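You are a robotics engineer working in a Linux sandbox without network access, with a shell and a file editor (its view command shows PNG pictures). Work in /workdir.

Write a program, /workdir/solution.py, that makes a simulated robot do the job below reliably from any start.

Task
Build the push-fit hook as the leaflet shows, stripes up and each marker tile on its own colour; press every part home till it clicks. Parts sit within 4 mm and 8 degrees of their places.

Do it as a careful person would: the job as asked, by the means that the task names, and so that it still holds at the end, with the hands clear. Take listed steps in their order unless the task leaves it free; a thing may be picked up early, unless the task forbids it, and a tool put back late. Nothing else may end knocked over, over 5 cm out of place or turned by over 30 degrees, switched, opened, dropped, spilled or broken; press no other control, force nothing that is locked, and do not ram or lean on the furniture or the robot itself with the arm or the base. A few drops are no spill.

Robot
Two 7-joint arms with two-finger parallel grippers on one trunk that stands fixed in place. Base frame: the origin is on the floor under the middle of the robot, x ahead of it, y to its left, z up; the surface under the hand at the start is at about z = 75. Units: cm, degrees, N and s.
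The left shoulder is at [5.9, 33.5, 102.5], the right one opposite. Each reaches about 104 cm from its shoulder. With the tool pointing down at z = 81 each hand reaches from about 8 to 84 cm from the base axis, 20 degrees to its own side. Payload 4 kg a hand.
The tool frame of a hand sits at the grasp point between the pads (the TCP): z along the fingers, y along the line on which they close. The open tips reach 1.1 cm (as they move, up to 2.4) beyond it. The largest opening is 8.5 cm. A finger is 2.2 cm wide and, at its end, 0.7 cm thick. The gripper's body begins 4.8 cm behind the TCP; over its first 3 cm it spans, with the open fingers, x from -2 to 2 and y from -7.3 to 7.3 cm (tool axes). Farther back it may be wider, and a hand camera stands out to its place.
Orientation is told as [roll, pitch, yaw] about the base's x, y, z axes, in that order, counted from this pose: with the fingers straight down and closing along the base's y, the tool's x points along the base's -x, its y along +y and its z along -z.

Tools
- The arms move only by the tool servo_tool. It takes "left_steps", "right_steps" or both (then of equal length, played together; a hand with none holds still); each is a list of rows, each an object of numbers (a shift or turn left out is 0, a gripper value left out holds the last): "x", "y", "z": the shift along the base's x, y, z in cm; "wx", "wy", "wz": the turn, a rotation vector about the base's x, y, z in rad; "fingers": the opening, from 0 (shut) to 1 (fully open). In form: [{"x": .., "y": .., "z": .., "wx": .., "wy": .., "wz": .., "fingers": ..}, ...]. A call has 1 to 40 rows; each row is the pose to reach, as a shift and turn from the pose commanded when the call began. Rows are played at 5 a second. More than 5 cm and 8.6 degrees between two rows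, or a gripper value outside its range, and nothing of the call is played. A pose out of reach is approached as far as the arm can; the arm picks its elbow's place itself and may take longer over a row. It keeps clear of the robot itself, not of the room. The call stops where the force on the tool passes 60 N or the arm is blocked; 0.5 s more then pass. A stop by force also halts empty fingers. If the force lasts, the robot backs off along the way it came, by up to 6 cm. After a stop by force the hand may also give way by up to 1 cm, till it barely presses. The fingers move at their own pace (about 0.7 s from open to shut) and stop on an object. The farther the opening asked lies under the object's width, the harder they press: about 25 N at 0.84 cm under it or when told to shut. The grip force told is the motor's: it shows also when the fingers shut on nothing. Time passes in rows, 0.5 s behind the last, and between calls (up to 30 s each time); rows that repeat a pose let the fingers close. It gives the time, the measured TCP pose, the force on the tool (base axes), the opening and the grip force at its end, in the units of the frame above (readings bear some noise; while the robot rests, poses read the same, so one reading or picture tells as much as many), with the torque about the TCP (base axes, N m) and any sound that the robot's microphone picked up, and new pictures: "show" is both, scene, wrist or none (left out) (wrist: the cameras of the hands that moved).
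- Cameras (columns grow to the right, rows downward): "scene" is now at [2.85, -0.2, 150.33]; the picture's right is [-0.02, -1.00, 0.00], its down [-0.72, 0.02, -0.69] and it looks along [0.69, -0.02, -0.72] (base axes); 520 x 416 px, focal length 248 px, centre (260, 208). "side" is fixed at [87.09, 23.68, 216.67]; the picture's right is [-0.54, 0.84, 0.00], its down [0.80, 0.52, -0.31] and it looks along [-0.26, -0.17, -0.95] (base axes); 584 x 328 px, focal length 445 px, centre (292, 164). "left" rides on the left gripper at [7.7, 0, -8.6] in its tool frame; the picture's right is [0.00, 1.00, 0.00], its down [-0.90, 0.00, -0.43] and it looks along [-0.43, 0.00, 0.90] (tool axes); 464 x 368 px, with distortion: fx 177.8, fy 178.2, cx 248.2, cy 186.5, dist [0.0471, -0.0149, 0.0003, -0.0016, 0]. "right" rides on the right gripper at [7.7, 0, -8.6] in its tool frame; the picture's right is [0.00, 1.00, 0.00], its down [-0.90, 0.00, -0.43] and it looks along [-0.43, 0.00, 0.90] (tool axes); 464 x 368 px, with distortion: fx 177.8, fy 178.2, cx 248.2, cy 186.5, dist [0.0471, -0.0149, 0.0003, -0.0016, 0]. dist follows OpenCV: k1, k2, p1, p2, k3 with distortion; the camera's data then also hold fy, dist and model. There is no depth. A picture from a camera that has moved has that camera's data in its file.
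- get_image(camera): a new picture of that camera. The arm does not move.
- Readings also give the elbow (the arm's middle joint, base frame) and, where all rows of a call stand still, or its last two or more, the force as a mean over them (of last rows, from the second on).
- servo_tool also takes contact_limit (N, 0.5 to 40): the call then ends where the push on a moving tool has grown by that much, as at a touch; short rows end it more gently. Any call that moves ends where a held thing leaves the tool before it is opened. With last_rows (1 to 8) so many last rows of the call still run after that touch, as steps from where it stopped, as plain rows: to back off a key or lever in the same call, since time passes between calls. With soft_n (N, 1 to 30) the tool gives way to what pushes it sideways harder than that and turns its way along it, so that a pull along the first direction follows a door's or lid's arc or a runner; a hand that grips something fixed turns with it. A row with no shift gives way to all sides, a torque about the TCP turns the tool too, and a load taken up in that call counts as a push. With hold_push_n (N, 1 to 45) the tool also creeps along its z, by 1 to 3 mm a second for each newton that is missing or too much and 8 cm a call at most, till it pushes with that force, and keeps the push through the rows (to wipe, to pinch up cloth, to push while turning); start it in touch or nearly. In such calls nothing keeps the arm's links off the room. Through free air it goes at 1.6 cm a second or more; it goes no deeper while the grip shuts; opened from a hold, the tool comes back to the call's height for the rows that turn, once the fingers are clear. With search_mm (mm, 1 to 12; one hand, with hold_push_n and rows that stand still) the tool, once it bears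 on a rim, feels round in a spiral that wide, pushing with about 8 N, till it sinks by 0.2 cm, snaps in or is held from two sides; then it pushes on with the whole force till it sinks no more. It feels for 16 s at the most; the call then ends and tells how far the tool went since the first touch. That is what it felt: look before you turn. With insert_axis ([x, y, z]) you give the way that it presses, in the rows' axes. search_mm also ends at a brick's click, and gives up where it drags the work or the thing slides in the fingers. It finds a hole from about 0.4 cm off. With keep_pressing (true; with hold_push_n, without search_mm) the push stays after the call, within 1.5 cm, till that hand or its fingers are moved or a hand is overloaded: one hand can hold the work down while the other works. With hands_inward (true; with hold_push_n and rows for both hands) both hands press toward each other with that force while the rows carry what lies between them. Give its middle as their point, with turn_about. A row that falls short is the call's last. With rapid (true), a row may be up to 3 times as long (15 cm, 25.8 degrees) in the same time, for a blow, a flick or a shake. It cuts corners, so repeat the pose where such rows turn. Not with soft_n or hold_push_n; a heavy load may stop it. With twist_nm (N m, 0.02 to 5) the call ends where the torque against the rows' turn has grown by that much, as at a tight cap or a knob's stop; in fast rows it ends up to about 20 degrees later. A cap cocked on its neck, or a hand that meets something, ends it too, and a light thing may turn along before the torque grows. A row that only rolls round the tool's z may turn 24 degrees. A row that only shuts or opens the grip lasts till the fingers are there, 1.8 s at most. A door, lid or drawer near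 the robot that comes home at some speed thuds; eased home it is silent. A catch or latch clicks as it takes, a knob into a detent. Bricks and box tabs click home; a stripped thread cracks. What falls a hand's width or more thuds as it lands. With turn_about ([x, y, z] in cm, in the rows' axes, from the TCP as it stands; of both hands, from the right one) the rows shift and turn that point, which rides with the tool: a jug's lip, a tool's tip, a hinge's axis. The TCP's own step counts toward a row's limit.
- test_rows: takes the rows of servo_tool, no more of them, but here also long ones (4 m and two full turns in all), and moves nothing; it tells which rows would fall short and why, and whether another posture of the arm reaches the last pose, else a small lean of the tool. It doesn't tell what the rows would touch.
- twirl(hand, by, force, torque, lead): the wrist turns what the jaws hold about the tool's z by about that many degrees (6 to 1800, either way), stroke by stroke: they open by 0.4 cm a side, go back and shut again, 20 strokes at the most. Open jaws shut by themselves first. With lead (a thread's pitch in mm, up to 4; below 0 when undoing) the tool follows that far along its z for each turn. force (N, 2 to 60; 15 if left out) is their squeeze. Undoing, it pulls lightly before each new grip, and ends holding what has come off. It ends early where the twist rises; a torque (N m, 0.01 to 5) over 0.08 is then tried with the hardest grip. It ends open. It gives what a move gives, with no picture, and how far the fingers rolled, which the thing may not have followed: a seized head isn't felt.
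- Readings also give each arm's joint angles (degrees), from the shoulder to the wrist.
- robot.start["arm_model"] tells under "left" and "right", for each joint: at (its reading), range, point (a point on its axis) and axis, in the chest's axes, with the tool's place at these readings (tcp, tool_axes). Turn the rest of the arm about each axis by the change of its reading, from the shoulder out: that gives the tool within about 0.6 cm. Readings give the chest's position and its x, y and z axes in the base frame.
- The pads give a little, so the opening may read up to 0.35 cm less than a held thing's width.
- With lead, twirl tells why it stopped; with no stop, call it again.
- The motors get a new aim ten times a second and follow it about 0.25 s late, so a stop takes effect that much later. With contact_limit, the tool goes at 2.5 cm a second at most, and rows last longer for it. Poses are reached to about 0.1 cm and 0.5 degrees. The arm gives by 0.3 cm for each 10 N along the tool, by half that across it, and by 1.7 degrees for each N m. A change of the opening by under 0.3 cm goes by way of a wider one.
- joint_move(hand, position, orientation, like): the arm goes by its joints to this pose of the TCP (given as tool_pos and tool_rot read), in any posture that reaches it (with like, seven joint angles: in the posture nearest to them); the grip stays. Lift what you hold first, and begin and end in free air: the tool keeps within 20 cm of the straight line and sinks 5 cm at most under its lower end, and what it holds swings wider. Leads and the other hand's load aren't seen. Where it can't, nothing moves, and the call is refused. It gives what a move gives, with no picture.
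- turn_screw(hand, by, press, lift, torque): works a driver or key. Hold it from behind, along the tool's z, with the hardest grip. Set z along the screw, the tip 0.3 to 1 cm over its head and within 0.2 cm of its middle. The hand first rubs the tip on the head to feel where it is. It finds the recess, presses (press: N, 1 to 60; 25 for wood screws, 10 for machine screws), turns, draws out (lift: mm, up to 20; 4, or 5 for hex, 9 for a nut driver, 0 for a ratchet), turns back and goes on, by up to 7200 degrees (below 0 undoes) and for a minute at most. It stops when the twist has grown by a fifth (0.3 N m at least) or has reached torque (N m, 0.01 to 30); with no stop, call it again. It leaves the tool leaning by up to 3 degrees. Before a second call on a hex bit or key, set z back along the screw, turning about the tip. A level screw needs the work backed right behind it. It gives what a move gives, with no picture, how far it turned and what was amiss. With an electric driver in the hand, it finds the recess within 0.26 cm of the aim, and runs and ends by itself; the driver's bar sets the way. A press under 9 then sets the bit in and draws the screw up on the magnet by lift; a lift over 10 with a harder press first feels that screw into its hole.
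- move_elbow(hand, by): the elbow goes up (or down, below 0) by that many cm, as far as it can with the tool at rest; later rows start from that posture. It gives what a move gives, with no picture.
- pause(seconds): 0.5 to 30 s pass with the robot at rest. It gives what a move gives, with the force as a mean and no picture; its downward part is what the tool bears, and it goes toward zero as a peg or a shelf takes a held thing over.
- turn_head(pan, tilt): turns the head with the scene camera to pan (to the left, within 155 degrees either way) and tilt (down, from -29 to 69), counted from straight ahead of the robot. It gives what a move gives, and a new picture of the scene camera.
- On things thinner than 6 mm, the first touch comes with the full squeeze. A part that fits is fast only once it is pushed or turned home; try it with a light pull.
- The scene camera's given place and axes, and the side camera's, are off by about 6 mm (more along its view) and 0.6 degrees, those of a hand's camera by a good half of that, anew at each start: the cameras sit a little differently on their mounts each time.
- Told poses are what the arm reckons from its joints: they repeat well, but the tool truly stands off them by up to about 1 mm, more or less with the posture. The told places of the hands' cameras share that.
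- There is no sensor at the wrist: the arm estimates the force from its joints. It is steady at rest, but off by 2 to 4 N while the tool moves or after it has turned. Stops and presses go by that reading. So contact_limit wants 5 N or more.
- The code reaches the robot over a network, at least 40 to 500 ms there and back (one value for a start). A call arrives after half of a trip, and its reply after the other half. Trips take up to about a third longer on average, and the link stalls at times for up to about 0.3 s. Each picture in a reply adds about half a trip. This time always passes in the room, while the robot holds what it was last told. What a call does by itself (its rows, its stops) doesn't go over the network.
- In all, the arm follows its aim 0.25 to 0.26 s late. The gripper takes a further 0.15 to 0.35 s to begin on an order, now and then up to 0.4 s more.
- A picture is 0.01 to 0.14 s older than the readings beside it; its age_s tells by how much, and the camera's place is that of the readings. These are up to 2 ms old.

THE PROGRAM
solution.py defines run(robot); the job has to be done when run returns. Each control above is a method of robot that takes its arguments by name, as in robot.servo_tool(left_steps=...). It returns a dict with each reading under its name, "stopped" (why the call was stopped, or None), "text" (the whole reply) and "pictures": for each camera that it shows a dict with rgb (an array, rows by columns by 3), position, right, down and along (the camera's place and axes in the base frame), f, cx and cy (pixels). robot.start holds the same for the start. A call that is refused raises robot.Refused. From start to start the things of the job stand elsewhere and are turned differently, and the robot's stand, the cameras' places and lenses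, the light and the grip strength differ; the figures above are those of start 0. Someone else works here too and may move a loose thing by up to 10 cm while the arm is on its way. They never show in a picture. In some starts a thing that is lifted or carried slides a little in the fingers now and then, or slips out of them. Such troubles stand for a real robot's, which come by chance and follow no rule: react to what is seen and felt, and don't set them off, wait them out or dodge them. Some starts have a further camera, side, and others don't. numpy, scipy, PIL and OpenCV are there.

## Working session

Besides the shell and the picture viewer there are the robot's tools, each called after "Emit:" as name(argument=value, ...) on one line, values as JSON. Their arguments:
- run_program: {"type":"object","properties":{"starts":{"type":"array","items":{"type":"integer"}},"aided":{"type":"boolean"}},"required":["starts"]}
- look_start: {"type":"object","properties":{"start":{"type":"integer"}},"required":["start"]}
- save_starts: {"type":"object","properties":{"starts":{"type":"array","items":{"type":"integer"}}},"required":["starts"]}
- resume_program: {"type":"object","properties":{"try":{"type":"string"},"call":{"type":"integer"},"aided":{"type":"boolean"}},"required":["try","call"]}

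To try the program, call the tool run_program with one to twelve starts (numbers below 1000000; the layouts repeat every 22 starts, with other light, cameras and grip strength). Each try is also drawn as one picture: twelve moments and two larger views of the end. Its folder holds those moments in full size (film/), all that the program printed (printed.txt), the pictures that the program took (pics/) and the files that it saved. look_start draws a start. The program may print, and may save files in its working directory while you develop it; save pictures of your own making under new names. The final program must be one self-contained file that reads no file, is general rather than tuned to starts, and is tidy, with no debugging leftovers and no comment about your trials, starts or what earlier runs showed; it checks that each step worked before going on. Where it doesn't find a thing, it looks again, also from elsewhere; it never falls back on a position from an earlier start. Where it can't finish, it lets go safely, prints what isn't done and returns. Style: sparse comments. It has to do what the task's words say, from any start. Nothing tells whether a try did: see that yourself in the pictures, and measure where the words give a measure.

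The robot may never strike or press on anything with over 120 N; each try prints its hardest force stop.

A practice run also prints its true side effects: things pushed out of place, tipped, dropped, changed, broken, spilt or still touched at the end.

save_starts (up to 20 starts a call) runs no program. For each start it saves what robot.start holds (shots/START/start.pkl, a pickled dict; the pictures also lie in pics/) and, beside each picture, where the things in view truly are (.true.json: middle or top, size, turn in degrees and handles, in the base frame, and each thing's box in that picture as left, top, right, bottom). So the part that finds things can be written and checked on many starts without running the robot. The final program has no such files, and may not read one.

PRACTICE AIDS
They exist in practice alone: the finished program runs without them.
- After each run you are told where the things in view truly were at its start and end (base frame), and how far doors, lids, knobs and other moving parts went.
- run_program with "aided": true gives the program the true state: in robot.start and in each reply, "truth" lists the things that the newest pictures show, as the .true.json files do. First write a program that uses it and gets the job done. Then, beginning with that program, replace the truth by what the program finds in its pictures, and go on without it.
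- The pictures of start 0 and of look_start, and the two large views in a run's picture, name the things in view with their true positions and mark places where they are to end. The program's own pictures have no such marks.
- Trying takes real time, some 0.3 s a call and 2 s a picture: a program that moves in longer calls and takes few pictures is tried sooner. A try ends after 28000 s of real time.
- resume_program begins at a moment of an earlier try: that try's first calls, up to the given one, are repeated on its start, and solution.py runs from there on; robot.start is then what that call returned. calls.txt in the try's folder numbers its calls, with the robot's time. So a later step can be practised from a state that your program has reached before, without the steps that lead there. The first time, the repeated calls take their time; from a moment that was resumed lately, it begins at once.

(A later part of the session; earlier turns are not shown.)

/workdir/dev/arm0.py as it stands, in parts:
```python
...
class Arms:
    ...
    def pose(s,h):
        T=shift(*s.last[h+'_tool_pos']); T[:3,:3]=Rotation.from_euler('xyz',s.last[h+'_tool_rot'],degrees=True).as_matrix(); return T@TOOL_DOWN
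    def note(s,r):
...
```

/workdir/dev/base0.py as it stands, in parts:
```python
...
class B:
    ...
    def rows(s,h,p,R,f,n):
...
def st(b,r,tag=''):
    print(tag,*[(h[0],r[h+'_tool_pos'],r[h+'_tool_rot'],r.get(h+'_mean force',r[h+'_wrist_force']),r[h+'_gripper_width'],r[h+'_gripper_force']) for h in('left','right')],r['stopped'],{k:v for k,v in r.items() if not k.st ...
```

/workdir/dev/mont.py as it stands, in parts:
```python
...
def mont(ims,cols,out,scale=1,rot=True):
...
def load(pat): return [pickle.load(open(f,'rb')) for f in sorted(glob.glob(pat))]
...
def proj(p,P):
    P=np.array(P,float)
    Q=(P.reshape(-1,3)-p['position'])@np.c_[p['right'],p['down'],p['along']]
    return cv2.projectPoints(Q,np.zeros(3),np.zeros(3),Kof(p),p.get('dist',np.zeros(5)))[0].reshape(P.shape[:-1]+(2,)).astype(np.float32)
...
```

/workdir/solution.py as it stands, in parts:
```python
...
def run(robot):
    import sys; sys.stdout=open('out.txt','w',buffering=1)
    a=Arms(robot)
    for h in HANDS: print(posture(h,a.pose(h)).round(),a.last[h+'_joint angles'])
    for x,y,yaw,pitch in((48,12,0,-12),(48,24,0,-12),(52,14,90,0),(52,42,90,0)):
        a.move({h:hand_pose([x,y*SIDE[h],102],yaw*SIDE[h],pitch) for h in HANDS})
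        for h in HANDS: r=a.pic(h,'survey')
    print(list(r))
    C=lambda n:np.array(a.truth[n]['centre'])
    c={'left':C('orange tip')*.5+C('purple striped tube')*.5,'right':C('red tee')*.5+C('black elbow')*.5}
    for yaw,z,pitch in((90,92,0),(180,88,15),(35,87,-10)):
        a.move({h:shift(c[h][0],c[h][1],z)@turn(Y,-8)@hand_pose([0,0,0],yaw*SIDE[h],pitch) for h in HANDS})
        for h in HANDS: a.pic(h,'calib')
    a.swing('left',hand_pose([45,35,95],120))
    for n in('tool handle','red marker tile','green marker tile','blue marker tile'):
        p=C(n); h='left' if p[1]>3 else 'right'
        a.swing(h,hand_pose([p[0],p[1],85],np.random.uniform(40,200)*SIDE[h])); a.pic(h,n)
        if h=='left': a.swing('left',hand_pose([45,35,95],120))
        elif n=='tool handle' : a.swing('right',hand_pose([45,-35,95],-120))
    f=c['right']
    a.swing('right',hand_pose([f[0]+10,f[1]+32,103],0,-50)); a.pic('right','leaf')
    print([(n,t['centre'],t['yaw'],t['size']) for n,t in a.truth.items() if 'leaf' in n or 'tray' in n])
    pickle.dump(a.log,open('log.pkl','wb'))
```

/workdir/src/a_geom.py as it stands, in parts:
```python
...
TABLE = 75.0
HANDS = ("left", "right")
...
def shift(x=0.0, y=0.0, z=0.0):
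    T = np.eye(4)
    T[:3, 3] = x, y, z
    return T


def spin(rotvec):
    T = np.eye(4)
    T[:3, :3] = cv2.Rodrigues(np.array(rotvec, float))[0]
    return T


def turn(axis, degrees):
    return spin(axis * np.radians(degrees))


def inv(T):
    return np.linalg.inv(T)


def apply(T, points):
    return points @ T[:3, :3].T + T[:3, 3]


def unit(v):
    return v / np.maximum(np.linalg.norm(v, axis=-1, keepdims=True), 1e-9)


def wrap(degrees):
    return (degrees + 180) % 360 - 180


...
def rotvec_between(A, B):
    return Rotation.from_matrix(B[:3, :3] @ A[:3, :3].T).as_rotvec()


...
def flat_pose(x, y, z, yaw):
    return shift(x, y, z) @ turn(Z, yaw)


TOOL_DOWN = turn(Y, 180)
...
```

```bash
cd /workdir
cat > src/b_kit.py <<'EOF'

# ---------------------------------------------------------------- the kit and the leaflet's hook

HALF = 1.4
PLUG = 2.0
TRAY_FLOOR = 0.4
HUES = {"red": (0, 13), "orange": (23, 9), "yellow": (46, 11), "green": (128, 28),
        "teal": (176, 18), "blue": (219, 18), "purple": (269, 24)}
COLOURS = list(HUES) + ["white", "grey", "black", "slate", "any"]


class Shape:
    """A rigid body as convex solids, coloured surface samples and edge samples."""

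    def __init__(self):
        self.solids = []
        self.skin = np.zeros((0, 8))    # point, normal, area, colour
        self.edges = np.zeros((0, 14))  # point, tangent, two face normals, bevel, weight as a crease

    def add_edge(self, a, b, n1, n2, bevel=0.0, crease=1.0):
        n = int(np.ceil(np.linalg.norm(b - a) / 0.3))
        points = a + np.outer((np.arange(n) + 1) / (n + 1), b - a)
        rest = np.tile(np.r_[unit(b - a), n1, n2, bevel, crease], (n, 1))
        self.edges = np.vstack([self.edges, np.c_[points, rest]])

    def add_face(self, corner, u, v, normal, colour, pitch, planes):
        nu, nv = (int(np.ceil(np.linalg.norm(w) / pitch)) for w in (u, v))
        i, j = np.mgrid[:nu, :nv].reshape(2, -1) + 0.5
        points = corner + np.outer(i / nu, u) + np.outer(j / nv, v)
        points = points[outside(planes, points) < 1e-6]
        rest = np.r_[normal, np.linalg.norm(np.cross(u, v)) / (nu * nv), COLOURS.index(colour)]
        self.skin = np.vstack([self.skin, np.c_[points, np.tile(rest, (len(points), 1))]])

    def prism(self, outline, z0, z1, colour, bevel=0.04, pitch=0.2):
        foot = np.c_[outline, np.full(len(outline), z0)]
        sides = np.roll(foot, -1, 0) - foot
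        normals, up = unit(np.cross(sides, Z)), Z * (z1 - z0)
        planes = np.vstack([np.c_[normals, -(normals * foot).sum(1)], [0, 0, 1, -z1], [0, 0, -1, z0]])
        self.solids.append((planes, np.vstack([foot, foot + up])))
        for i, (a, side, n) in enumerate(zip(foot, sides, normals)):
            self.add_face(a, side, up, n, colour, pitch, planes)
            self.add_edge(a, a + side, n, -Z, bevel, 0.4)
            self.add_edge(a + up, a + up + side, n, Z, bevel, 0.4)
            self.add_edge(a, a + up, n, normals[i - 1], bevel, 0.3 * (len(foot) == 4))
        size = np.ptp(foot, axis=0)
        self.add_face(foot.min(0), X * size, Y * size, -Z, colour, pitch, planes)
        self.add_face(foot.min(0) + up, X * size, Y * size, Z, colour, pitch, planes)
        return self

    def decal(self, outline, T, colour):
        """Paints a convex outline, given in the xy plane of T, on the surface."""
        corners, normal = apply(T, np.c_[outline, np.zeros(len(outline))]), T[:3, 2]
        inside = (abs((self.skin[:, :3] - corners[0]) @ normal) < 0.1) & (self.skin[:, 3:6] @ normal > 0.9)
        for a, b in zip(corners, np.roll(corners, -1, 0)):
            inside &= (self.skin[:, :3] - a) @ np.cross(normal, b - a) > 0
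            self.add_edge(a, b, normal, normal, 0.0, 0.4 if colour == "any" else 1.0)
        self.skin[inside, 7] = COLOURS.index(colour)
        return self

    def attach(self, other, T):
        def moved(rows, vectors):
            turned = [rows[:, 3 * k:3 * k + 3] @ T[:3, :3].T for k in range(1, vectors + 1)]
            return np.hstack([apply(T, rows[:, :3]), *turned, rows[:, 3 * vectors + 3:]])
        self.solids += other.solids_at(T)
        self.skin = np.vstack([self.skin, moved(other.skin, 1)])
        self.edges = np.vstack([self.edges, moved(other.edges, 3)])
        return self

    def solids_at(self, T):
        back = inv(T)
        return [(planes @ back, apply(T, corners)) for planes, corners in self.solids]

    @property
    def corners(self):
        return np.vstack([corners for _, corners in self.solids])

    @property
    def middle(self):
        return (self.corners.min(0) + self.corners.max(0)) / 2


def outside(planes, points):
    """How far the points lie outside a convex solid; negative within it."""
    return (points @ planes[:, :3].T + planes[:, 3]).max(-1)


def block(T, low, high):
    planes = np.r_[np.c_[np.eye(3), -np.array(high)], np.c_[-np.eye(3), low]]
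    return planes @ inv(T), apply(T, np.array(list(itertools.product(*zip(low, high))), float))


def rectangle(x0, x1, y0=-HALF, y1=HALF):
    return np.array([[x0, y0], [x1, y0], [x1, y1], [x0, y1]], float)


def square(half):
    return rectangle(-half, half, -half, half)


def circle(x, radius, n=16):
    a = np.arange(n) * 2 * np.pi / n
    return np.c_[x + radius * np.cos(a), radius * np.sin(a)]


# A bar's frame lies on its axis at the root of the plug, x along the plug and z up.
def bar(length, colour, bevel=0.04):
    shape = Shape().prism(rectangle(-length, 0), -HALF, HALF, colour, bevel)
    shape.prism(rectangle(0, PLUG, -1.1, 1.1), -1.1, 1.1, "grey", 0.15)
    return shape.decal(circle(0.9, 0.28, 8), shift(z=1.15), "any")


def with_socket(shape, seat):
    return shape.decal(square(1.14), seat @ turn(Y, -90), "any")


def with_boss(shape, x, colour):
    shape.prism(circle(x, 0.91), HALF, 2 * HALF, colour)
    return shape.decal(circle(x, 0.47, 12), shift(z=2 * HALF), "any")


def tube(length, colour):
    shape = bar(length, "white").decal(rectangle(0.2 - length, -0.2, -0.5, 0.5), shift(z=HALF + 0.02), colour)
    return with_socket(shape, shift(-length)), shift(-length)


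def tee(colour):
    return with_socket(with_boss(bar(4.6, colour), -HALF, colour), shift(-4.6)), shift(-4.6)


def elbow(colour, boss):
    shape = bar(4.4, colour).prism(rectangle(-4.4, -1.6, HALF, 3.6), -HALF, HALF, colour)
    seam = (abs(shape.edges[:, 1] - HALF) < 0.01) & (shape.edges[:, 0] < -1.59)
    shape.edges = shape.edges[~seam]
    seat = flat_pose(-3.0, 3.6, 0, -90)
    return with_socket(with_boss(shape, -3.0, colour) if boss else shape, seat), seat


def handle():
    shape = Shape().prism(rectangle(-7.8, 0), -HALF, HALF, "black").prism(rectangle(-10, -7.8), -HALF, HALF, "white")
    for x in np.linspace(-2.9, -7.1, 5):
        shape.decal(rectangle(x - 0.2, x + 0.2, -1.13, 1.13), shift(z=HALF + 0.02), "grey")
    return with_socket(with_socket(shape, turn(Z, 180)), shift(-10)), shift(-10)


# A tile's frame lies in the middle of its plate, with the peg along -z.
def tile(colour):
    shape = Shape().prism(square(HALF), -0.6, 0.6, colour, 0.08).prism(circle(0, 0.4, 12), -1.8, -0.6, "grey")
    return shape.decal(square(1.1), shift(z=0.61), "white").decal(square(0.825), shift(z=0.61), "any")


CHAIN = {"black handle": handle(), "orange tube": tube(9.5, "orange"), "red tee": tee("red"),
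         "purple tube": tube(7.5, "purple"), "green elbow": elbow("green", True), "teal tube": tube(5.5, "teal"),
         "blue tee": tee("blue"), "black elbow": elbow("black", False), "yellow tube": tube(4.0, "yellow"),
         "orange tip": (bar(3.0, "orange", 0.35), shift())}
# Each tile's host, its boss there, and its marker as the leaflet shows it from above.
TILES = {"blue tile": ("blue tee", -HALF, "0011 0100 1110 0111"),
         "green tile": ("green elbow", -3.0, "0010 0101 1011 1011"),
         "red tile": ("red tee", -HALF, "0011 1100 0100 1111")}
HANDLE, CAP = "black handle", "grey cap"


def lay_out_kit():
    """Shapes and places in the hook's frame, in the leaflet's order."""
    shapes, places, seat = {}, {}, shift()
    for name, (shape, onward) in CHAIN.items():
        shapes[name], places[name], seat = shape, seat, seat @ onward
    shapes[CAP], places[CAP] = bar(1.8, "grey", 0.35), turn(Z, 180)
    for name, (host, x, _) in TILES.items():
        shapes[name] = tile(name.split()[0])
        places[name] = shift(*apply(places[host], np.array([x, 0, 2 * HALF + 0.6])))
    return shapes, places


SHAPES, PLACES = lay_out_kit()
TRAY = Shape().prism(rectangle(-12, 12, -10.5, 10.5), 0, 1.3, "slate", 0.1, 1.0)

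EOF
cat > src/c_view.py <<'EOF'

# ---------------------------------------------------------------- pictures and pose fitting

LENS = np.array([7.7, 0.0, -8.6])


def finger_reach(width):
    return 2.43 - 5.7 * (1 - np.sqrt(1 - ((width / 2 - 0.55) / 5.7) ** 2))


def hand_solids(T, width):
    """Fingers, linkages, palm, body, side box, camera and wrist of a hand."""
    w, tip = width / 2, finger_reach(width)
    solids = []
    for S in (T, T @ turn(Z, 180)):
        link = S @ shift(0, 1.27, -8.3) @ turn(X, -np.degrees(np.arcsin((w - 0.55) / 5.7)) - 12)
        solids += [block(S, (-1.1, w, tip - 1.0), (1.1, w + 0.8, tip)),
                   block(S, (-1.1, w, tip - 3.9), (1.1, w + 1.35, tip - 1.0)),
                   block(link, (-1.95, -0.7, 0), (1.95, 0.7, 6.3)),
                   block(S, (-1.4, w + 0.6, tip - 6.5), (1.4, w + 2.9, tip - 3.9)),
                   block(S, (-1.4, 3.0, -9.3), (1.4, 6.2 + w / 4, tip - 6.5))]
    return solids + [block(T, (-3.0, -3.8, -9.6), (3.0, 3.8, -6.6)),
                     block(T, (-3.8, -3.8, -20.0), (3.8, 3.8, -9.6)),
                     block(T, (-5.6, -2.2, -12.0), (-3.0, 2.2, -7.8)),
                     block(T @ shift(*LENS) @ turn(Y, -25.5), (-4.5, -1.6, -2.6), (1.4, 1.6, -0.2)),
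                     block(T, (3.5, -4.6, -17.0), (8.3, 4.6, -13.5))]


def ramp(x, zero, one):
    return np.clip((x - zero) / (one - zero), 0, 1)


def sample(image, uv, border=cv2.BORDER_REPLICATE):
    maps = uv.astype(np.float32).reshape(-1, uv.shape[-2], 2)
    if not maps.size:
        return np.zeros(uv.shape[:-1] + image.shape[2:], np.float32)
    return cv2.remap(image, maps, None, cv2.INTER_LINEAR, borderMode=border).reshape(uv.shape[:-1] + image.shape[2:])


class View:
    """A hand camera's picture. The mount correction is shared by all pictures of that camera."""

    def __init__(self, picture, mount, hands):
        self.told = shift(*picture["position"])
        self.told[:3, :3] = np.c_[picture["right"], picture["down"], picture["along"]]
        self.mount, self.hands = mount, hands
        self.focal = np.array([picture["f"], picture.get("fy", picture["f"])])
        self.centre = np.array([picture["cx"], picture["cy"]])
        self.dist = np.array(picture.get("dist", np.zeros(5)), float)
        rgb = cv2.GaussianBlur(np.asarray(picture["rgb"], np.float32), (0, 0), 0.6)
        self.size = np.array(rgb.shape[1::-1])
        self.rgb = rgb / self.table_colour(rgb)
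        self.likeness_cache = None

    @staticmethod
    def table_colour(rgb):
        pixels = rgb[:rgb.shape[0] * 2 // 3:3, ::3].reshape(-1, 3)
        level = pixels.min(1)
        return np.median(pixels[level > 0.8 * np.percentile(level, 93)], axis=0) + 1e-3

    @property
    def pose(self):
        return self.told @ self.mount

    @property
    def likeness(self):
        """For each of COLOURS, how much each pixel looks like it, from 0 to 1."""
        if self.likeness_cache is None:
            hue, saturation, value = cv2.split(cv2.cvtColor(self.rgb, cv2.COLOR_RGB2HSV))
            smooth = cv2.GaussianBlur(self.rgb, (0, 0), 1.0)
            bluish = (smooth[..., 2] - smooth[..., 0]) / (smooth[..., 2] + 0.03)
            vivid = ramp(saturation, 0.22, 0.38) * ramp(saturation * value, 0.06, 0.13)
            maps = {name: vivid * ramp(abs(wrap(hue - middle)), 1.4 * width, 0.8 * width)
                    for name, (middle, width) in HUES.items()}
            maps["blue"] *= ramp(saturation + 0.3 * value, 0.58, 0.7)
            plain = ramp(saturation * value, 0.3, 0.18)
            maps["white"] = plain * ramp(value, 0.35, 0.55) * ramp(bluish, 0.2, 0.1)
            maps["grey"] = plain * ramp(value, 0.16, 0.26) * ramp(value, 0.95, 0.75) * ramp(abs(bluish - 0.12), 0.16, 0.09)
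            maps["black"] = ramp(saturation * value, 0.13, 0.08) * ramp(value + np.maximum(bluish, 0.1), 0.62, 0.48)
            maps["slate"] = plain * ramp(value, 0.15, 0.25) * ramp(bluish, 0.16, 0.25)
            maps["any"] = np.full_like(value, 0.5)
            self.likeness_cache = np.stack([maps[name] for name in COLOURS]).astype(np.float32)
        return self.likeness_cache

    def project(self, points):
        """Pixel positions; points behind the camera or far outside the picture go off it."""
        local = apply(inv(self.pose), points)
        depth = np.maximum(local[..., 2], 1e-3)
        x, y = np.clip(local[..., 0] / depth, -1.6, 1.6), np.clip(local[..., 1] / depth, -1.3, 1.3)
        k1, k2, p1, p2, k3 = self.dist
        r2 = x * x + y * y
        radial = 1 + r2 * (k1 + r2 * (k2 + r2 * k3))
        bent = np.stack([x * radial + 2 * p1 * x * y + p2 * (r2 + 2 * x * x),
                         y * radial + 2 * p2 * x * y + p1 * (r2 + 2 * y * y)], -1)
        return bent * self.focal + self.centre

    def sees(self, points, own=(), others=()):
        uv = self.project(points)
        seen = ((uv > 3) & (uv < self.size - 4)).all(-1)
        eye = self.pose[:3, 3]
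        rays = unit(points - eye)
        for solids, margin in ((own, -0.03), (others, 0.1), (self.hands, 0.2)):
            for planes, corners in solids:
                middle = corners.mean(0) - eye
                radius = np.linalg.norm(corners[0] - eye - middle) + 0.4
                near = np.flatnonzero(seen & (middle @ middle - (rays @ middle) ** 2 < radius ** 2))
                if len(near):
                    seen[near] = ~crosses(planes, margin, points[near], eye + rays[near])
        return seen


def crosses(planes, margin, starts, ends):
    """Whether each segment passes through a convex solid grown by the margin."""
    a, b = (p @ planes[:, :3].T + planes[:, 3] - margin for p in (starts, ends))
    t = a / np.where(abs(a - b) < 1e-9, 1e-9, a - b)
    enters, leaves = np.where(a > 0, t, 0).max(1), np.where(b > 0, t, 1).min(1)
    return ~((a > 0) & (b > 0)).any(1) & (enters < leaves)


def visible_edges(view, shape, T, others):
    """Points, tangents and weights, in the shape's frame, of the edges that a view shows."""
    points, tangents, n1, n2 = (shape.edges[:, k:k + 3] for k in (0, 3, 6, 9))
    bevel, crease = shape.edges[:, 12:13], shape.edges[:, 13]
    to_eye = unit(apply(inv(T), view.pose[:3, 3]) - points)
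    facing = np.sort(np.c_[(n1 * to_eye).sum(1), (n2 * to_eye).sum(1)], axis=1)
    outline = facing[:, 0] < 0
    weights = np.where(outline, 1.0, crease * ramp(facing[:, 0], 0.1, 0.3)) * (facing[:, 1] > 0)
    # Contact shadows blur the edges that lie on the ground.
    weights *= 0.3 + 0.7 * ramp(apply(T, points)[:, 2] - TABLE, 0.5, 1.0)
    across = unit(np.cross(tangents, to_eye))
    across *= np.sign((across * (n1 + n2)).sum(1, keepdims=True))
    inset = (n1 + n2) / (1 + (n1 * n2).sum(1, keepdims=True))
    rounded = points + bevel * (np.where(outline[:, None], across, unit(n1 + n2)) - inset)
    keep = np.flatnonzero(weights > 0)
    keep = keep[view.sees(apply(T, points[keep]), shape.solids_at(T), others)]
    return rounded[keep], tangents[keep], weights[keep]


def edge_offsets(view, points, tangents, span):
    """Pixels from each edge point to the picture's edge, that edge's clarity, and pixels per cm of motion."""
    uv = view.project(points)
    jacobian = np.stack([(view.project(points + 0.01 * axis) - uv) / 0.01 for axis in (X, Y, Z)], -1)
    along = unit(np.einsum("nij,nj->ni", jacobian, tangents))
    normal = along[:, ::-1] * [1, -1]
    steps = np.arange(-span - 1, span + 1.01, 0.5)
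    line = uv[:, None] + steps[:, None] * normal[:, None]
    profile = sum(sample(view.rgb, line + k * along[:, None]) for k in (-1, 0, 1)) / 3
    slope = np.linalg.norm(profile[:, 2:] - profile[:, :-2], axis=-1)
    before, here, after, steps = slope[:, :-2], slope[:, 1:-1], slope[:, 2:], steps[2:-2]
    merit = (here >= before) * (here > after) * here / (here + 0.08) * np.exp(-(steps / span) ** 2)
    best = np.arange(len(points)), merit.argmax(1)
    bend = np.minimum(before[best] - 2 * here[best] + after[best], -1e-6)
    offsets = steps[best[1]] + np.clip(0.25 * (before[best] - after[best]) / bend, -0.25, 0.25)
    clarity = ramp(here[best], 0.012, 0.05) * (merit[best] > 0)
    return offsets, clarity, np.einsum("ni,nij->nj", normal, jacobian)


def freedom(shifts, turns, frame=np.eye(4)):
    """A prior's information matrix from the play (cm, degrees) along and about a frame's axes."""
    axes = np.kron(np.eye(2), frame[:3, :3])
    return axes @ np.diag(np.r_[shifts, np.radians(turns)] ** -2.0) @ axes.T


RESTING = freedom((1, 1, 0.002), (0.02, 0.02, 20))
LOOSE = freedom((1, 1, 0.5), (20, 20, 20))


def fit(bodies, views, spans=(4, 3, 2, 2, 1.5), calibrate=False):
    """Draws bodies (shape, pose, prior, occluders) onto the pictures' edges; gives their poses and edge support.

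    With calibrate, the mount that the views share is corrected too.
    """
    poses = [body[1] for body in bodies]
    n = 6 * len(bodies) + 6
    prior, moved = np.zeros((n, n)), np.zeros(n)
    for i, body in enumerate(bodies):
        prior[6 * i:6 * i + 6, 6 * i:6 * i + 6] = body[2]
    prior[-6:, -6:] = freedom((0.4, 0.4, 0.4), (0.5, 0.5, 0.5))
    edges = {}
    for step, span in enumerate(spans):
        H, g = prior.copy(), -prior @ moved
        found, expected = np.zeros(len(bodies)), np.full(len(bodies), 3.0)
        for (i, (shape, _, _, others)), view in itertools.product(enumerate(bodies), views):
            T, camera = poses[i], view.pose
            if step % 3 == 0:
                edges[i, view] = visible_edges(view, shape, T, others)
            points, tangents, weights = edges[i, view]
            if not len(points):
                continue
            points = apply(T, points)
            offsets, clarity, pull = edge_offsets(view, points, tangents @ T[:3, :3].T, span)
            J = np.zeros((len(points), n))
            J[:, 6 * i:6 * i + 6] = np.c_[pull, np.cross(points - apply(T, shape.middle), pull)]
            if calibrate:
                J[:, -6:] = -np.c_[pull @ camera[:3, :3], np.cross(points - camera[:3, 3], pull) @ camera[:3, :3]]
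            w = weights * clarity / (1 + (offsets / (0.35 * span)) ** 2) ** 2
            H += J.T @ (J * w[:, None])
            g += J.T @ (w * offsets)
            found[i] += (weights * clarity * np.exp(-(offsets / 1.1) ** 2)).sum()
            expected[i] += weights.sum()
        change = np.linalg.solve(H, g)
        moved += change
        for i, (shape, *_) in enumerate(bodies):
            middle, twist = apply(poses[i], shape.middle), change[6 * i:6 * i + 6]
            poses[i] = shift(*middle + twist[:3]) @ spin(twist[3:]) @ shift(*-middle) @ poses[i]
        if calibrate:
            views[0].mount[:] = views[0].mount @ shift(*change[-6:-3]) @ spin(change[-3:])
    return poses, found / expected


def visible_skin(view, shape, T, others=(), stride=1):
    """Points, pixel areas and colours of the surface samples that a view shows."""
    skin = shape.skin[::stride]
    to_eye = apply(inv(T), view.pose[:3, 3]) - skin[:, :3]
    areas = stride * skin[:, 6] * (unit(to_eye) * skin[:, 3:6]).sum(1) * view.focal.prod() / (to_eye ** 2).sum(1)
    keep = np.flatnonzero(areas > 0)
    keep = keep[view.sees(apply(T, skin[keep, :3]), shape.solids_at(T), others)]
    return apply(T, skin[keep, :3]), areas[keep], skin[keep, 7].astype(int)


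def look_up(maps, colours, uv):
    u, v = (np.clip(np.rint(uv[..., k]), 0, maps.shape[2 - k] - 1).astype(int) for k in (0, 1))
    return maps[colours, v, u]

EOF
cat > dev/util.py <<'EOF'
import sys,glob,pickle,time
sys.path.insert(0,'/workdir/dev')
from mont import mont
for f in sorted(glob.glob('/workdir/src/*.py')): exec(compile(open(f).read(),f,'exec'))
np.set_printoptions(suppress=True,precision=2,linewidth=200)
TN={n:n.replace('tube','striped tube').replace('tile','marker tile').replace('black handle','tool handle').replace('cap','end cap') for n in SHAPES}
def tpose(n,truth):
    t=truth[TN[n]]
    yaw=t['yaw']+(0 if n==HANDLE else 180 if n=='blue tile' else 90)
    return flat_pose(*t['centre'],yaw)@shift(*-SHAPES[n].middle)
def hpose(r,h):
    T=shift(*r[h+'_tool_pos']); T[:3,:3]=Rotation.from_euler('xyz',r[h+'_tool_rot'],degrees=True).as_matrix(); return T@TOOL_DOWN
def mkviews(log,mounts=None):
    mounts=mounts or {h:np.eye(4) for h in HANDS}; V=[]
    for l in log:
        r=l['read']
        v=View(l['pic'],mounts[l['cam']],[s for h in HANDS for s in hand_solids(hpose(r,h),r[h+'_gripper_width'])]); v.cam=l['cam']; v.tag=l['tag']; V.append(v)
    return V,mounts
def others(P,n): return [s for m in P if m!=n for s in SHAPES[m].solids_at(P[m])]
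def draw(v,items,s=3,crop=None):
    I=cv2.resize(np.clip(v.rgb*200,0,255).astype(np.uint8),None,fx=s,fy=s,interpolation=cv2.INTER_CUBIC)
    for shape,T,o in items:
        p,t,w=visible_edges(v,shape,T,o)
        for (x,y),ww in zip((v.project(apply(T,p))+.5)*s-.5,w): cv2.circle(I,(int(round(x)),int(round(y))),1 if s>2 else 0,(0,255,0) if ww>.5 else (255,0,255),-1)
    if crop is not None:
        c=((v.project(crop[0])+.5)*s).astype(int); r=crop[1]
        I=cv2.getRectSubPix(I,(2*r,2*r),(float(c[0]),float(c[1])))
    return I
EOF
cat > dev/t1.py <<'EOF'
from util import *
M={}
for f in sorted(glob.glob('runs/00[67]*/log.pkl')):
    log=pickle.load(open(f,'rb')); V,mounts=mkviews(log); truth=log[-1]['truth']
    P={n:tpose(n,truth) for n in SHAPES}; Q=dict(P)
    for h in HANDS:
        names=[n for n in SHAPES if n not in TILES and n!=HANDLE and (P[n][1,3]>0)==(h=='left')]
        vs=[v for v in V if v.cam==h and v.tag in('calib','survey')]
        t=time.time()
        poses,sup=fit([(SHAPES[n],P[n],RESTING,others(P,n)) for n in names],vs,(6,6,5,4,4,3,2,2,1.5,1.5),True)
        E=np.array([apply(T,SHAPES[n].middle)-apply(P[n],SHAPES[n].middle) for n,T in zip(names,poses)])
        print(f[5:16],h,mounts[h][:3,3],np.degrees(rotvec_between(np.eye(4),mounts[h])),'sup',sup,'err',E.mean(0)[:2],E.std(0)[:2],'%.1fs'%(time.time()-t))
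        Q.update(zip(names,poses))
    M[f]=(mounts,Q)
    if 'start3' in f: mont([draw(V[i],[(SHAPES[n],Q[n],others(Q,n)) for n in Q],3,(Q[c][:3,3],280)) for i,c in((12,'orange tip'),(13,'blue tee'),(14,HANDLE))],3,'tmp/a.png')
pickle.dump(M,open('tmp/cal.pkl','wb'))
EOF
python3 dev/t1.py
```

```text
006_start15 left [ 0.03  0.12 -0.21] [-0.04 -0.17  0.15] sup [0.79 0.8  0.78 0.73 0.75 0.62] err [0.05 0.01] [0.03 0.02] 0.5s
006_start15 right [ 0.33 -0.24  0.01] [-0.4  -0.21  0.01] sup [0.7  0.76 0.64 0.74] err [ 0.09 -0.  ] [0.02 0.01] 0.4s
006_start3/ left [0.26 0.15 0.14] [0.01 0.12 0.05] sup [0.82 0.78 0.81 0.78 0.74 0.64] err [-0.11 -0.04] [0.02 0.04] 0.5s
006_start3/ right [0.22 0.07 0.09] [-0.29 -0.02 -0.17] sup [0.71 0.76 0.66 0.77] err [-0.08  0.01] [0.03 0.01] 0.4s
007_start1/ left [ 0.1  -0.15 -0.17] [-0.32 -0.03  0.07] sup [0.82 0.85 0.81 0.8  0.78 0.68] err [-0.09  0.  ] [0.03 0.03] 0.5s
007_start1/ right [ 0.17 -0.16 -0.85] [-0.27 -0.11 -0.05] sup [0.7  0.81 0.56 0.82] err [-0.01 -0.04] [0.01 0.05] 0.4s
007_start11 left [0.36 0.26 0.08] [-0.13 -0.47 -0.01] sup [0.85 0.84 0.81 0.78 0.76 0.62] err [-0.14 -0.05] [0.03 0.03] 0.5s
007_start11 right [-0.3  -0.3   0.45] [-0.22  0.18 -0.03] sup [0.74 0.86 0.69 0.85] err [ 0.03 -0.13] [0.02 0.01] 0.3s
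007_start12 left [-0.11  0.4   0.5 ] [-0.23  0.06  0.27] sup [0.82 0.84 0.82 0.78 0.76 0.63] err [0.05 0.12] [0.03 0.03] 0.5s
007_start12 right [ 0.04  0.15 -0.31] [-0.22  0.19  0.16] sup [0.73 0.82 0.7  0.83] err [0.06 0.01] [0.03 0.01] 0.3s
007_start14 left [0.14 0.15 0.29] [ 0.02  0.18 -0.02] sup [0.62 0.6  0.45 0.51 0.63 0.55] err [-0.14 -0.08] [0.09 0.07] 0.5s
007_start14 right [ 0.07 -0.16 -0.25] [-0.05  0.25  0.09] sup [0.73 0.81 0.64 0.79] err [ 0.   -0.06] [0.06 0.02] 0.4s
007_start17 left [0.06 0.36 0.02] [-0.11  0.21  0.13] sup [0.88 0.85 0.86 0.83 0.78 0.68] err [-0.03 -0.05] [0.05 0.03] 0.5s
007_start17 right [-0.17  0.07 -0.04] [-0.21  0.24  0.06] sup [0.75 0.86 0.72 0.84] err [-0.09  0.09] [0.01 0.02] 0.4s
007_start21 left [0.02 0.26 0.04] [0.17 0.14 0.18] sup [0.88 0.86 0.84 0.82 0.77 0.67] err [-0.11  0.03] [0.02 0.03] 0.5s
007_start21 right [ 0.28 -0.37  0.84] [-0.35 -0.2   0.2 ] sup [0.72 0.82 0.67 0.79] err [-0.01  0.01] [0.06 0.02] 0.4s
007_start4/ left [-0.33  0.16 -0.08] [ 0.15 -0.05  0.19] sup [0.81 0.85 0.81 0.78 0.77 0.65] err [-0.02 -0.06] [0.03 0.03] 0.5s
007_start4/ right [ 0.05 -0.43  0.15] [-0.53  0.28 -0.2 ] sup [0.47 0.41 0.47 0.43] err [ 0.1  -0.13] [0.03 0.04] 0.3s
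007_start5/ left [ 0.22 -0.06  0.15] [-0.04 -0.   -0.03] sup [0.84 0.85 0.83 0.8  0.81 0.67] err [ 0.01 -0.09] [0.03 0.03] 0.5s
007_start5/ right [-0.14 -0.16 -0.18] [ 0.16  0.41 -0.16] sup [0.74 0.85 0.66 0.85] err [ 0.08 -0.1 ] [0.02 0.02] 0.4s
007_start9/ left [ 0.4   0.17 -0.23] [ 0.17  0.21 -0.17] sup [0.85 0.85 0.81 0.8  0.78 0.66] err [-0.05  0.08] [0.03 0.02] 0.5s
007_start9/ right [ 0.28  0.02 -0.19] [-0.76 -0.06 -0.26] sup [0.67 0.51 0.59 0.74] err [0.02 0.02] [0.06 0.07] 0.4s
```

View /workdir/tmp/a.png

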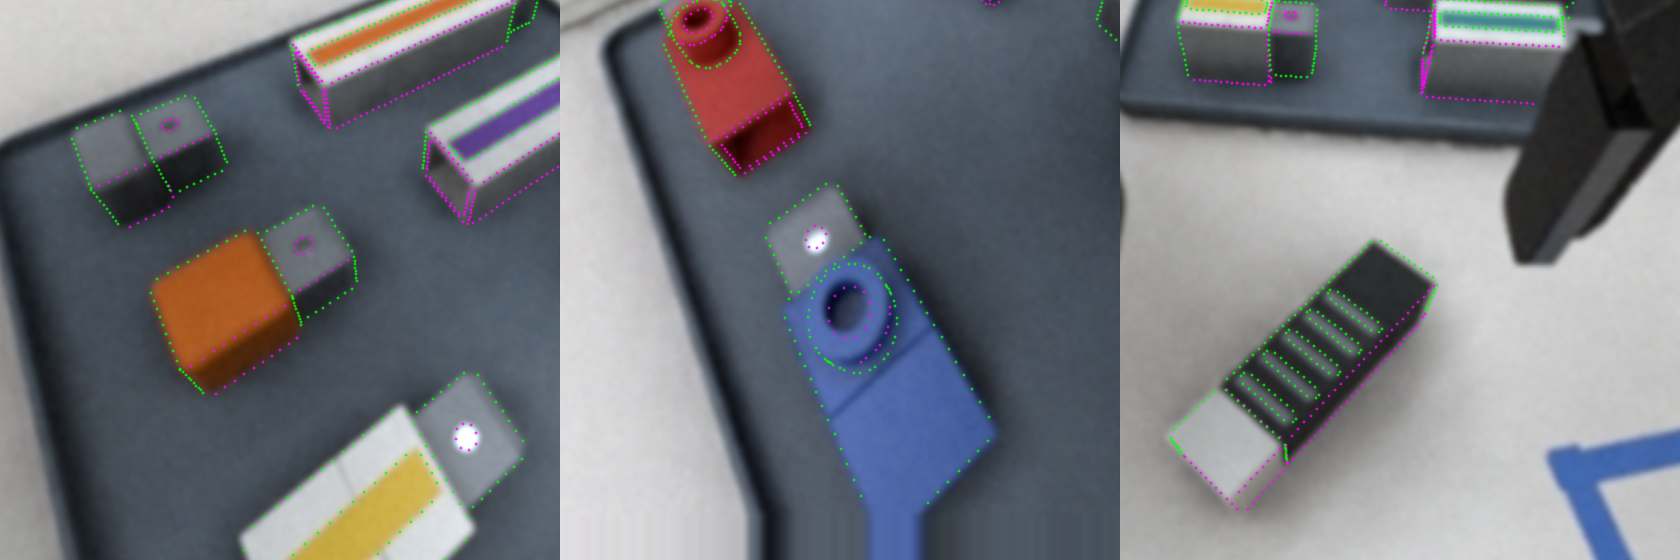

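```bash
cd /workdir; sed -i 's/(6,6,5,4,4,3,2,2,1.5,1.5),True/np.geomspace(12,1.5,24),True/' dev/t1.py; python3 dev/t1.py | grep -e t14 -e t4/ -e t9/; cat > dev/t2.py <<'EOF'
from util import *
M=pickle.load(open('tmp/cal.pkl','rb'))
from collections import defaultdict
R=defaultdict(list); B=defaultdict(list); C=defaultdict(list)
for f,(mounts,Q) in M.items():
    log=pickle.load(open(f,'rb')); V,_=mkviews(log,mounts)
    for n in SHAPES:
        if log[-1]['truth'][TN[n]]['tilt'] and n in TILES: continue
        S=SHAPES[n]; o=others(Q,n)
        vs=[v for v in V[8:18] if np.linalg.norm(v.pose[:3,3]-Q[n][:3,3])<27 and v.sees(Q[n][None,:3,3])[0]]
        for v in vs:
            (T,),s=fit([(S,Q[n],RESTING,o)],[v])
            p,t,w=visible_edges(v,S,T,o)
            if not len(p): continue
            off,cl,pull=edge_offsets(v,apply(T,p),t@T[:3,:3].T,2.5)
            pl=pull@T[:3,:3]
            for pi,ti,oi,ci,g in zip(p,t,off,cl,pl):
                ax=abs(ti).argmax()
                if abs(ti[ax])>.999 and ax<2 and ci>.9 and pi[2]>.4 and abs(g[1-ax])>5: R[n,'yx'[ax],round(round(pi[1-ax]/.1)*.1,1)].append(oi/g[1-ax]+pi[1-ax])
            p,a,c=visible_skin(v,S,T,o); uv=v.project(p); L=look_up(v.likeness,c,uv); col=sample(v.rgb,uv)
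            for k in set(c): C[n,COLOURS[k]].append(np.r_[np.average(L[c==k],weights=a[c==k]),cv2.cvtColor(np.median(col[c==k],0)[None,None],cv2.COLOR_RGB2HSV)[0,0]])
        if n in('red tee','blue tee','green elbow') and len(vs)>1:
            (T,),s=fit([(S,Q[n],RESTING,o)],vs)
            b=with_boss(Shape(),-3 if 'green' in n else -1.4,'red'); b.edges=b.edges[b.edges[:,2]>2.7]
            (U,),s=fit([(b,T,freedom((1,1,1),(.01,.01,.01)),o)],vs); B[n].append((inv(T)@U)[:3,3])
for n in B: print(n,np.median(B[n],0),np.std(B[n],0))
for n in SHAPES:
    print(n,' '.join('%s%.1f:%.2f'%(k[1],k[2],np.median(R[k])) for k in sorted(R) if k[0]==n and len(R[k])>40 and (k[1]=='x' or k[2]>0)))
for k in C:
    if k[1]!='any' and (k[1]!='grey' or k[0] in(CAP,HANDLE,'red tee')): a=np.array(C[k]); a[:,1]=wrap(a[:,1]-120)+120; print(k,*np.percentile(a,[3,50,97],axis=0).T)
EOF
python3 dev/t2.py
```

```text
007_start14 left [0.1  0.07 0.74] [-0.29  0.36  0.09] sup [0.85 0.84 0.83 0.79 0.78 0.67] err [-0.02 -0.09] [0.03 0.03] 1.2s
007_start14 right [ 0.08 -0.16 -0.25] [-0.07  0.24  0.09] sup [0.73 0.81 0.66 0.79] err [ 0.01 -0.07] [0.06 0.02] 0.9s
007_start4/ left [-0.33  0.16 -0.08] [ 0.15 -0.05  0.19] sup [0.81 0.85 0.81 0.78 0.77 0.65] err [-0.02 -0.06] [0.03 0.03] 1.1s
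007_start4/ right [ 0.19 -0.68 -0.82] [-0.39  0.38 -0.21] sup [0.75 0.81 0.67 0.8 ] err [-0.08 -0.04] [0.03 0.  ] 0.8s
007_start9/ left [ 0.4   0.17 -0.23] [ 0.17  0.21 -0.17] sup [0.85 0.85 0.81 0.8  0.79 0.66] err [-0.04  0.08] [0.03 0.02] 1.2s
007_start9/ right [ 0.35  0.18 -0.27] [-0.53 -0.07 -0.32] sup [0.72 0.79 0.66 0.81] err [0.01 0.09] [0.02 0.01] 0.8s
red tee [0.18 0.01 0.  ] [0.02 0.01 0.04]
green elbow [ 0.   -0.02 -0.  ] [0.01 0.02 0.04]
blue tee [0.18 0.02 0.04] [0.01 0.01 0.04]
black handle x-10.0:-9.99 x-7.8:-7.79 x-7.3:-7.31 x-6.9:-6.89 x-6.2:-6.26 x-5.8:-5.84 x-5.2:-5.21 x-4.8:-4.79 x-4.1:-4.16 x-3.7:-3.74 x-3.1:-3.10 x-2.7:-2.69 x0.0:-0.02 y1.1:1.10 y1.4:1.38
orange tube x-9.5:-9.53 x-9.3:-9.27 x-0.2:-0.24 x0.0:0.02 x2.0:1.99 y0.5:0.48 y1.1:1.08 y1.4:1.41
red tee x-4.6:-4.66 x0.0:0.00 x2.0:1.93 y1.1:1.08 y1.4:1.40
purple tube x-7.5:-7.51 x-7.3:-7.25 x-0.2:-0.25 x0.0:0.02 x2.0:1.98 y0.5:0.48 y1.1:1.08 y1.4:1.41
green elbow x-4.4:-4.41 x-1.6:-1.60 x0.0:0.00 x2.0:1.99 y1.1:1.08 y1.4:1.41 y3.6:3.59
teal tube x-5.5:-5.51 x-5.3:-5.25 x-0.2:-0.26 x0.0:0.01 x1.9:1.83 x2.0:1.97 y0.5:0.49 y1.1:1.07 y1.4:1.41
blue tee x-4.6:-4.60 x0.0:0.01 x2.0:1.97 y1.1:1.07 y1.4:1.39
black elbow x-4.4:-4.40 x-1.6:-1.59 x0.0:-0.01 x2.0:1.96 y1.1:1.08 y1.4:1.43 y3.6:3.60
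yellow tube x-4.0:-3.99 x-3.8:-3.73 x-0.2:-0.20 x0.0:0.00 x2.0:2.04 y0.5:0.50 y1.1:1.07 y1.4:1.41
orange tip x-3.0:-2.95 x-0.1:-0.14 x0.0:-0.01 x2.0:2.03 y1.1:1.09 y1.4:1.35
grey cap x-1.8:-1.77 x-0.1:-0.18 x0.0:-0.00 x2.0:2.00 y1.1:1.08 y1.3:1.31
blue tile x-1.4:-1.39 x-1.1:-1.08 x-0.8:-0.82 x0.8:0.82 x1.1:1.07 x1.4:1.38 y0.8:0.82 y1.1:1.08 y1.4:1.38
green tile x-1.4:-1.38 x-1.1:-1.07 x-0.8:-0.83 x0.8:0.83 x1.1:1.07 x1.4:1.38 y0.8:0.82 y1.1:1.08 y1.4:1.39
red tile x-1.4:-1.38 x-1.1:-1.08 x-0.8:-0.82 x0.8:0.82 x1.1:1.07 x1.4:1.39 y0.8:0.82 y1.1:1.07 y1.4:1.39
('black handle', 'grey') [0.85 1.   1.  ] [206.59 211.14 214.53] [0.09 0.11 0.13] [0.46 0.52 0.76]
('black handle', 'black') [0.88 0.95 0.99] [ 63.16 210.84 250.22] [0.01 0.07 0.12] [0.17 0.25 0.31]
('black handle', 'white') [0.96 1.   1.  ] [ 46.54 172.12 201.01] [0.   0.01 0.04] [0.64 0.77 1.07]
('orange tube', 'orange') [0.86 0.88 0.93] [20.67 22.25 23.52] [0.59 0.66 0.69] [0.9  0.98 1.02]
('orange tube', 'white') [0.59 0.83 0.9 ] [199.23 205.73 211.31] [0.03 0.05 0.07] [0.45 0.55 0.66]
('red tee', 'red') [0.91 0.98 1.  ] [-5.53 -1.85  1.83] [0.37 0.54 0.66] [0.52 0.64 0.74]
('red tee', 'grey') [0.2  0.75 0.86] [-39.97 214.75 263.53] [0.07 0.11 0.19] [0.39 0.63 0.74]
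('purple tube', 'purple') [0.73 0.78 0.8 ] [255.67 258.3  261.38] [0.38 0.44 0.53] [0.74 0.8  0.86]
('purple tube', 'white') [0.77 0.89 0.95] [200.61 210.48 217.23] [0.03 0.05 0.07] [0.49 0.64 1.11]
('green elbow', 'green') [0.87 0.93 0.95] [140.19 141.72 147.98] [0.37 0.43 0.49] [0.36 0.45 0.6 ]
('teal tube', 'teal') [0.73 0.78 0.82] [183.24 184.56 185.66] [0.38 0.46 0.58] [0.67 0.76 0.79]
('teal tube', 'white') [0.7  0.85 0.91] [195.17 202.87 209.47] [0.03 0.05 0.07] [0.41 1.02 1.12]
('blue tee', 'blue') [0.84 0.94 0.99] [218.48 221.76 223.2 ] [0.5  0.58 0.72] [0.32 0.55 0.76]
('black elbow', 'black') [0.44 1.   1.  ] [206.37 211.31 216.11] [0.09 0.11 0.17] [0.18 0.25 0.37]
('yellow tube', 'yellow') [0.8  0.86 0.92] [46.05 46.66 47.63] [0.55 0.6  0.64] [0.96 1.02 1.1 ]
('yellow tube', 'white') [0.7  0.92 0.94] [-23.69 207.91 260.09] [0.01 0.03 0.09] [0.43 0.97 1.14]
('orange tip', 'orange') [0.89 0.93 0.96] [22.16 23.95 28.35] [0.61 0.7  0.75] [0.53 0.59 0.81]
('grey cap', 'grey') [0.68 0.87 0.95] [206.01 211.59 220.2 ] [0.12 0.14 0.19] [0.26 0.33 0.39]
('blue tile', 'blue') [0.29 0.45 0.7 ] [219.02 224.66 226.83] [0.32 0.41 0.54] [0.55 0.6  0.72]
('blue tile', 'white') [0.12 0.4  0.55] [214.59 218.84 225.88] [0.08 0.12 0.33] [0.74 0.82 1.02]
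('red tile', 'red') [0.74 0.84 0.95] [1.82 2.8  3.72] [0.4  0.43 0.55] [0.58 0.64 0.77]
('red tile', 'white') [0.63 0.71 0.84] [-24.93  -6.64 125.47] [0.02 0.1  0.18] [0.69 0.83 1.  ]
('green tile', 'green') [0.33 0.48 0.69] [127.15 132.1  135.77] [0.19 0.28 0.36] [0.4  0.52 0.57]
('green tile', 'white') [0.73 0.98 1.  ] [142.91 159.58 185.29] [0.04 0.06 0.22] [0.63 0.76 0.88]
```

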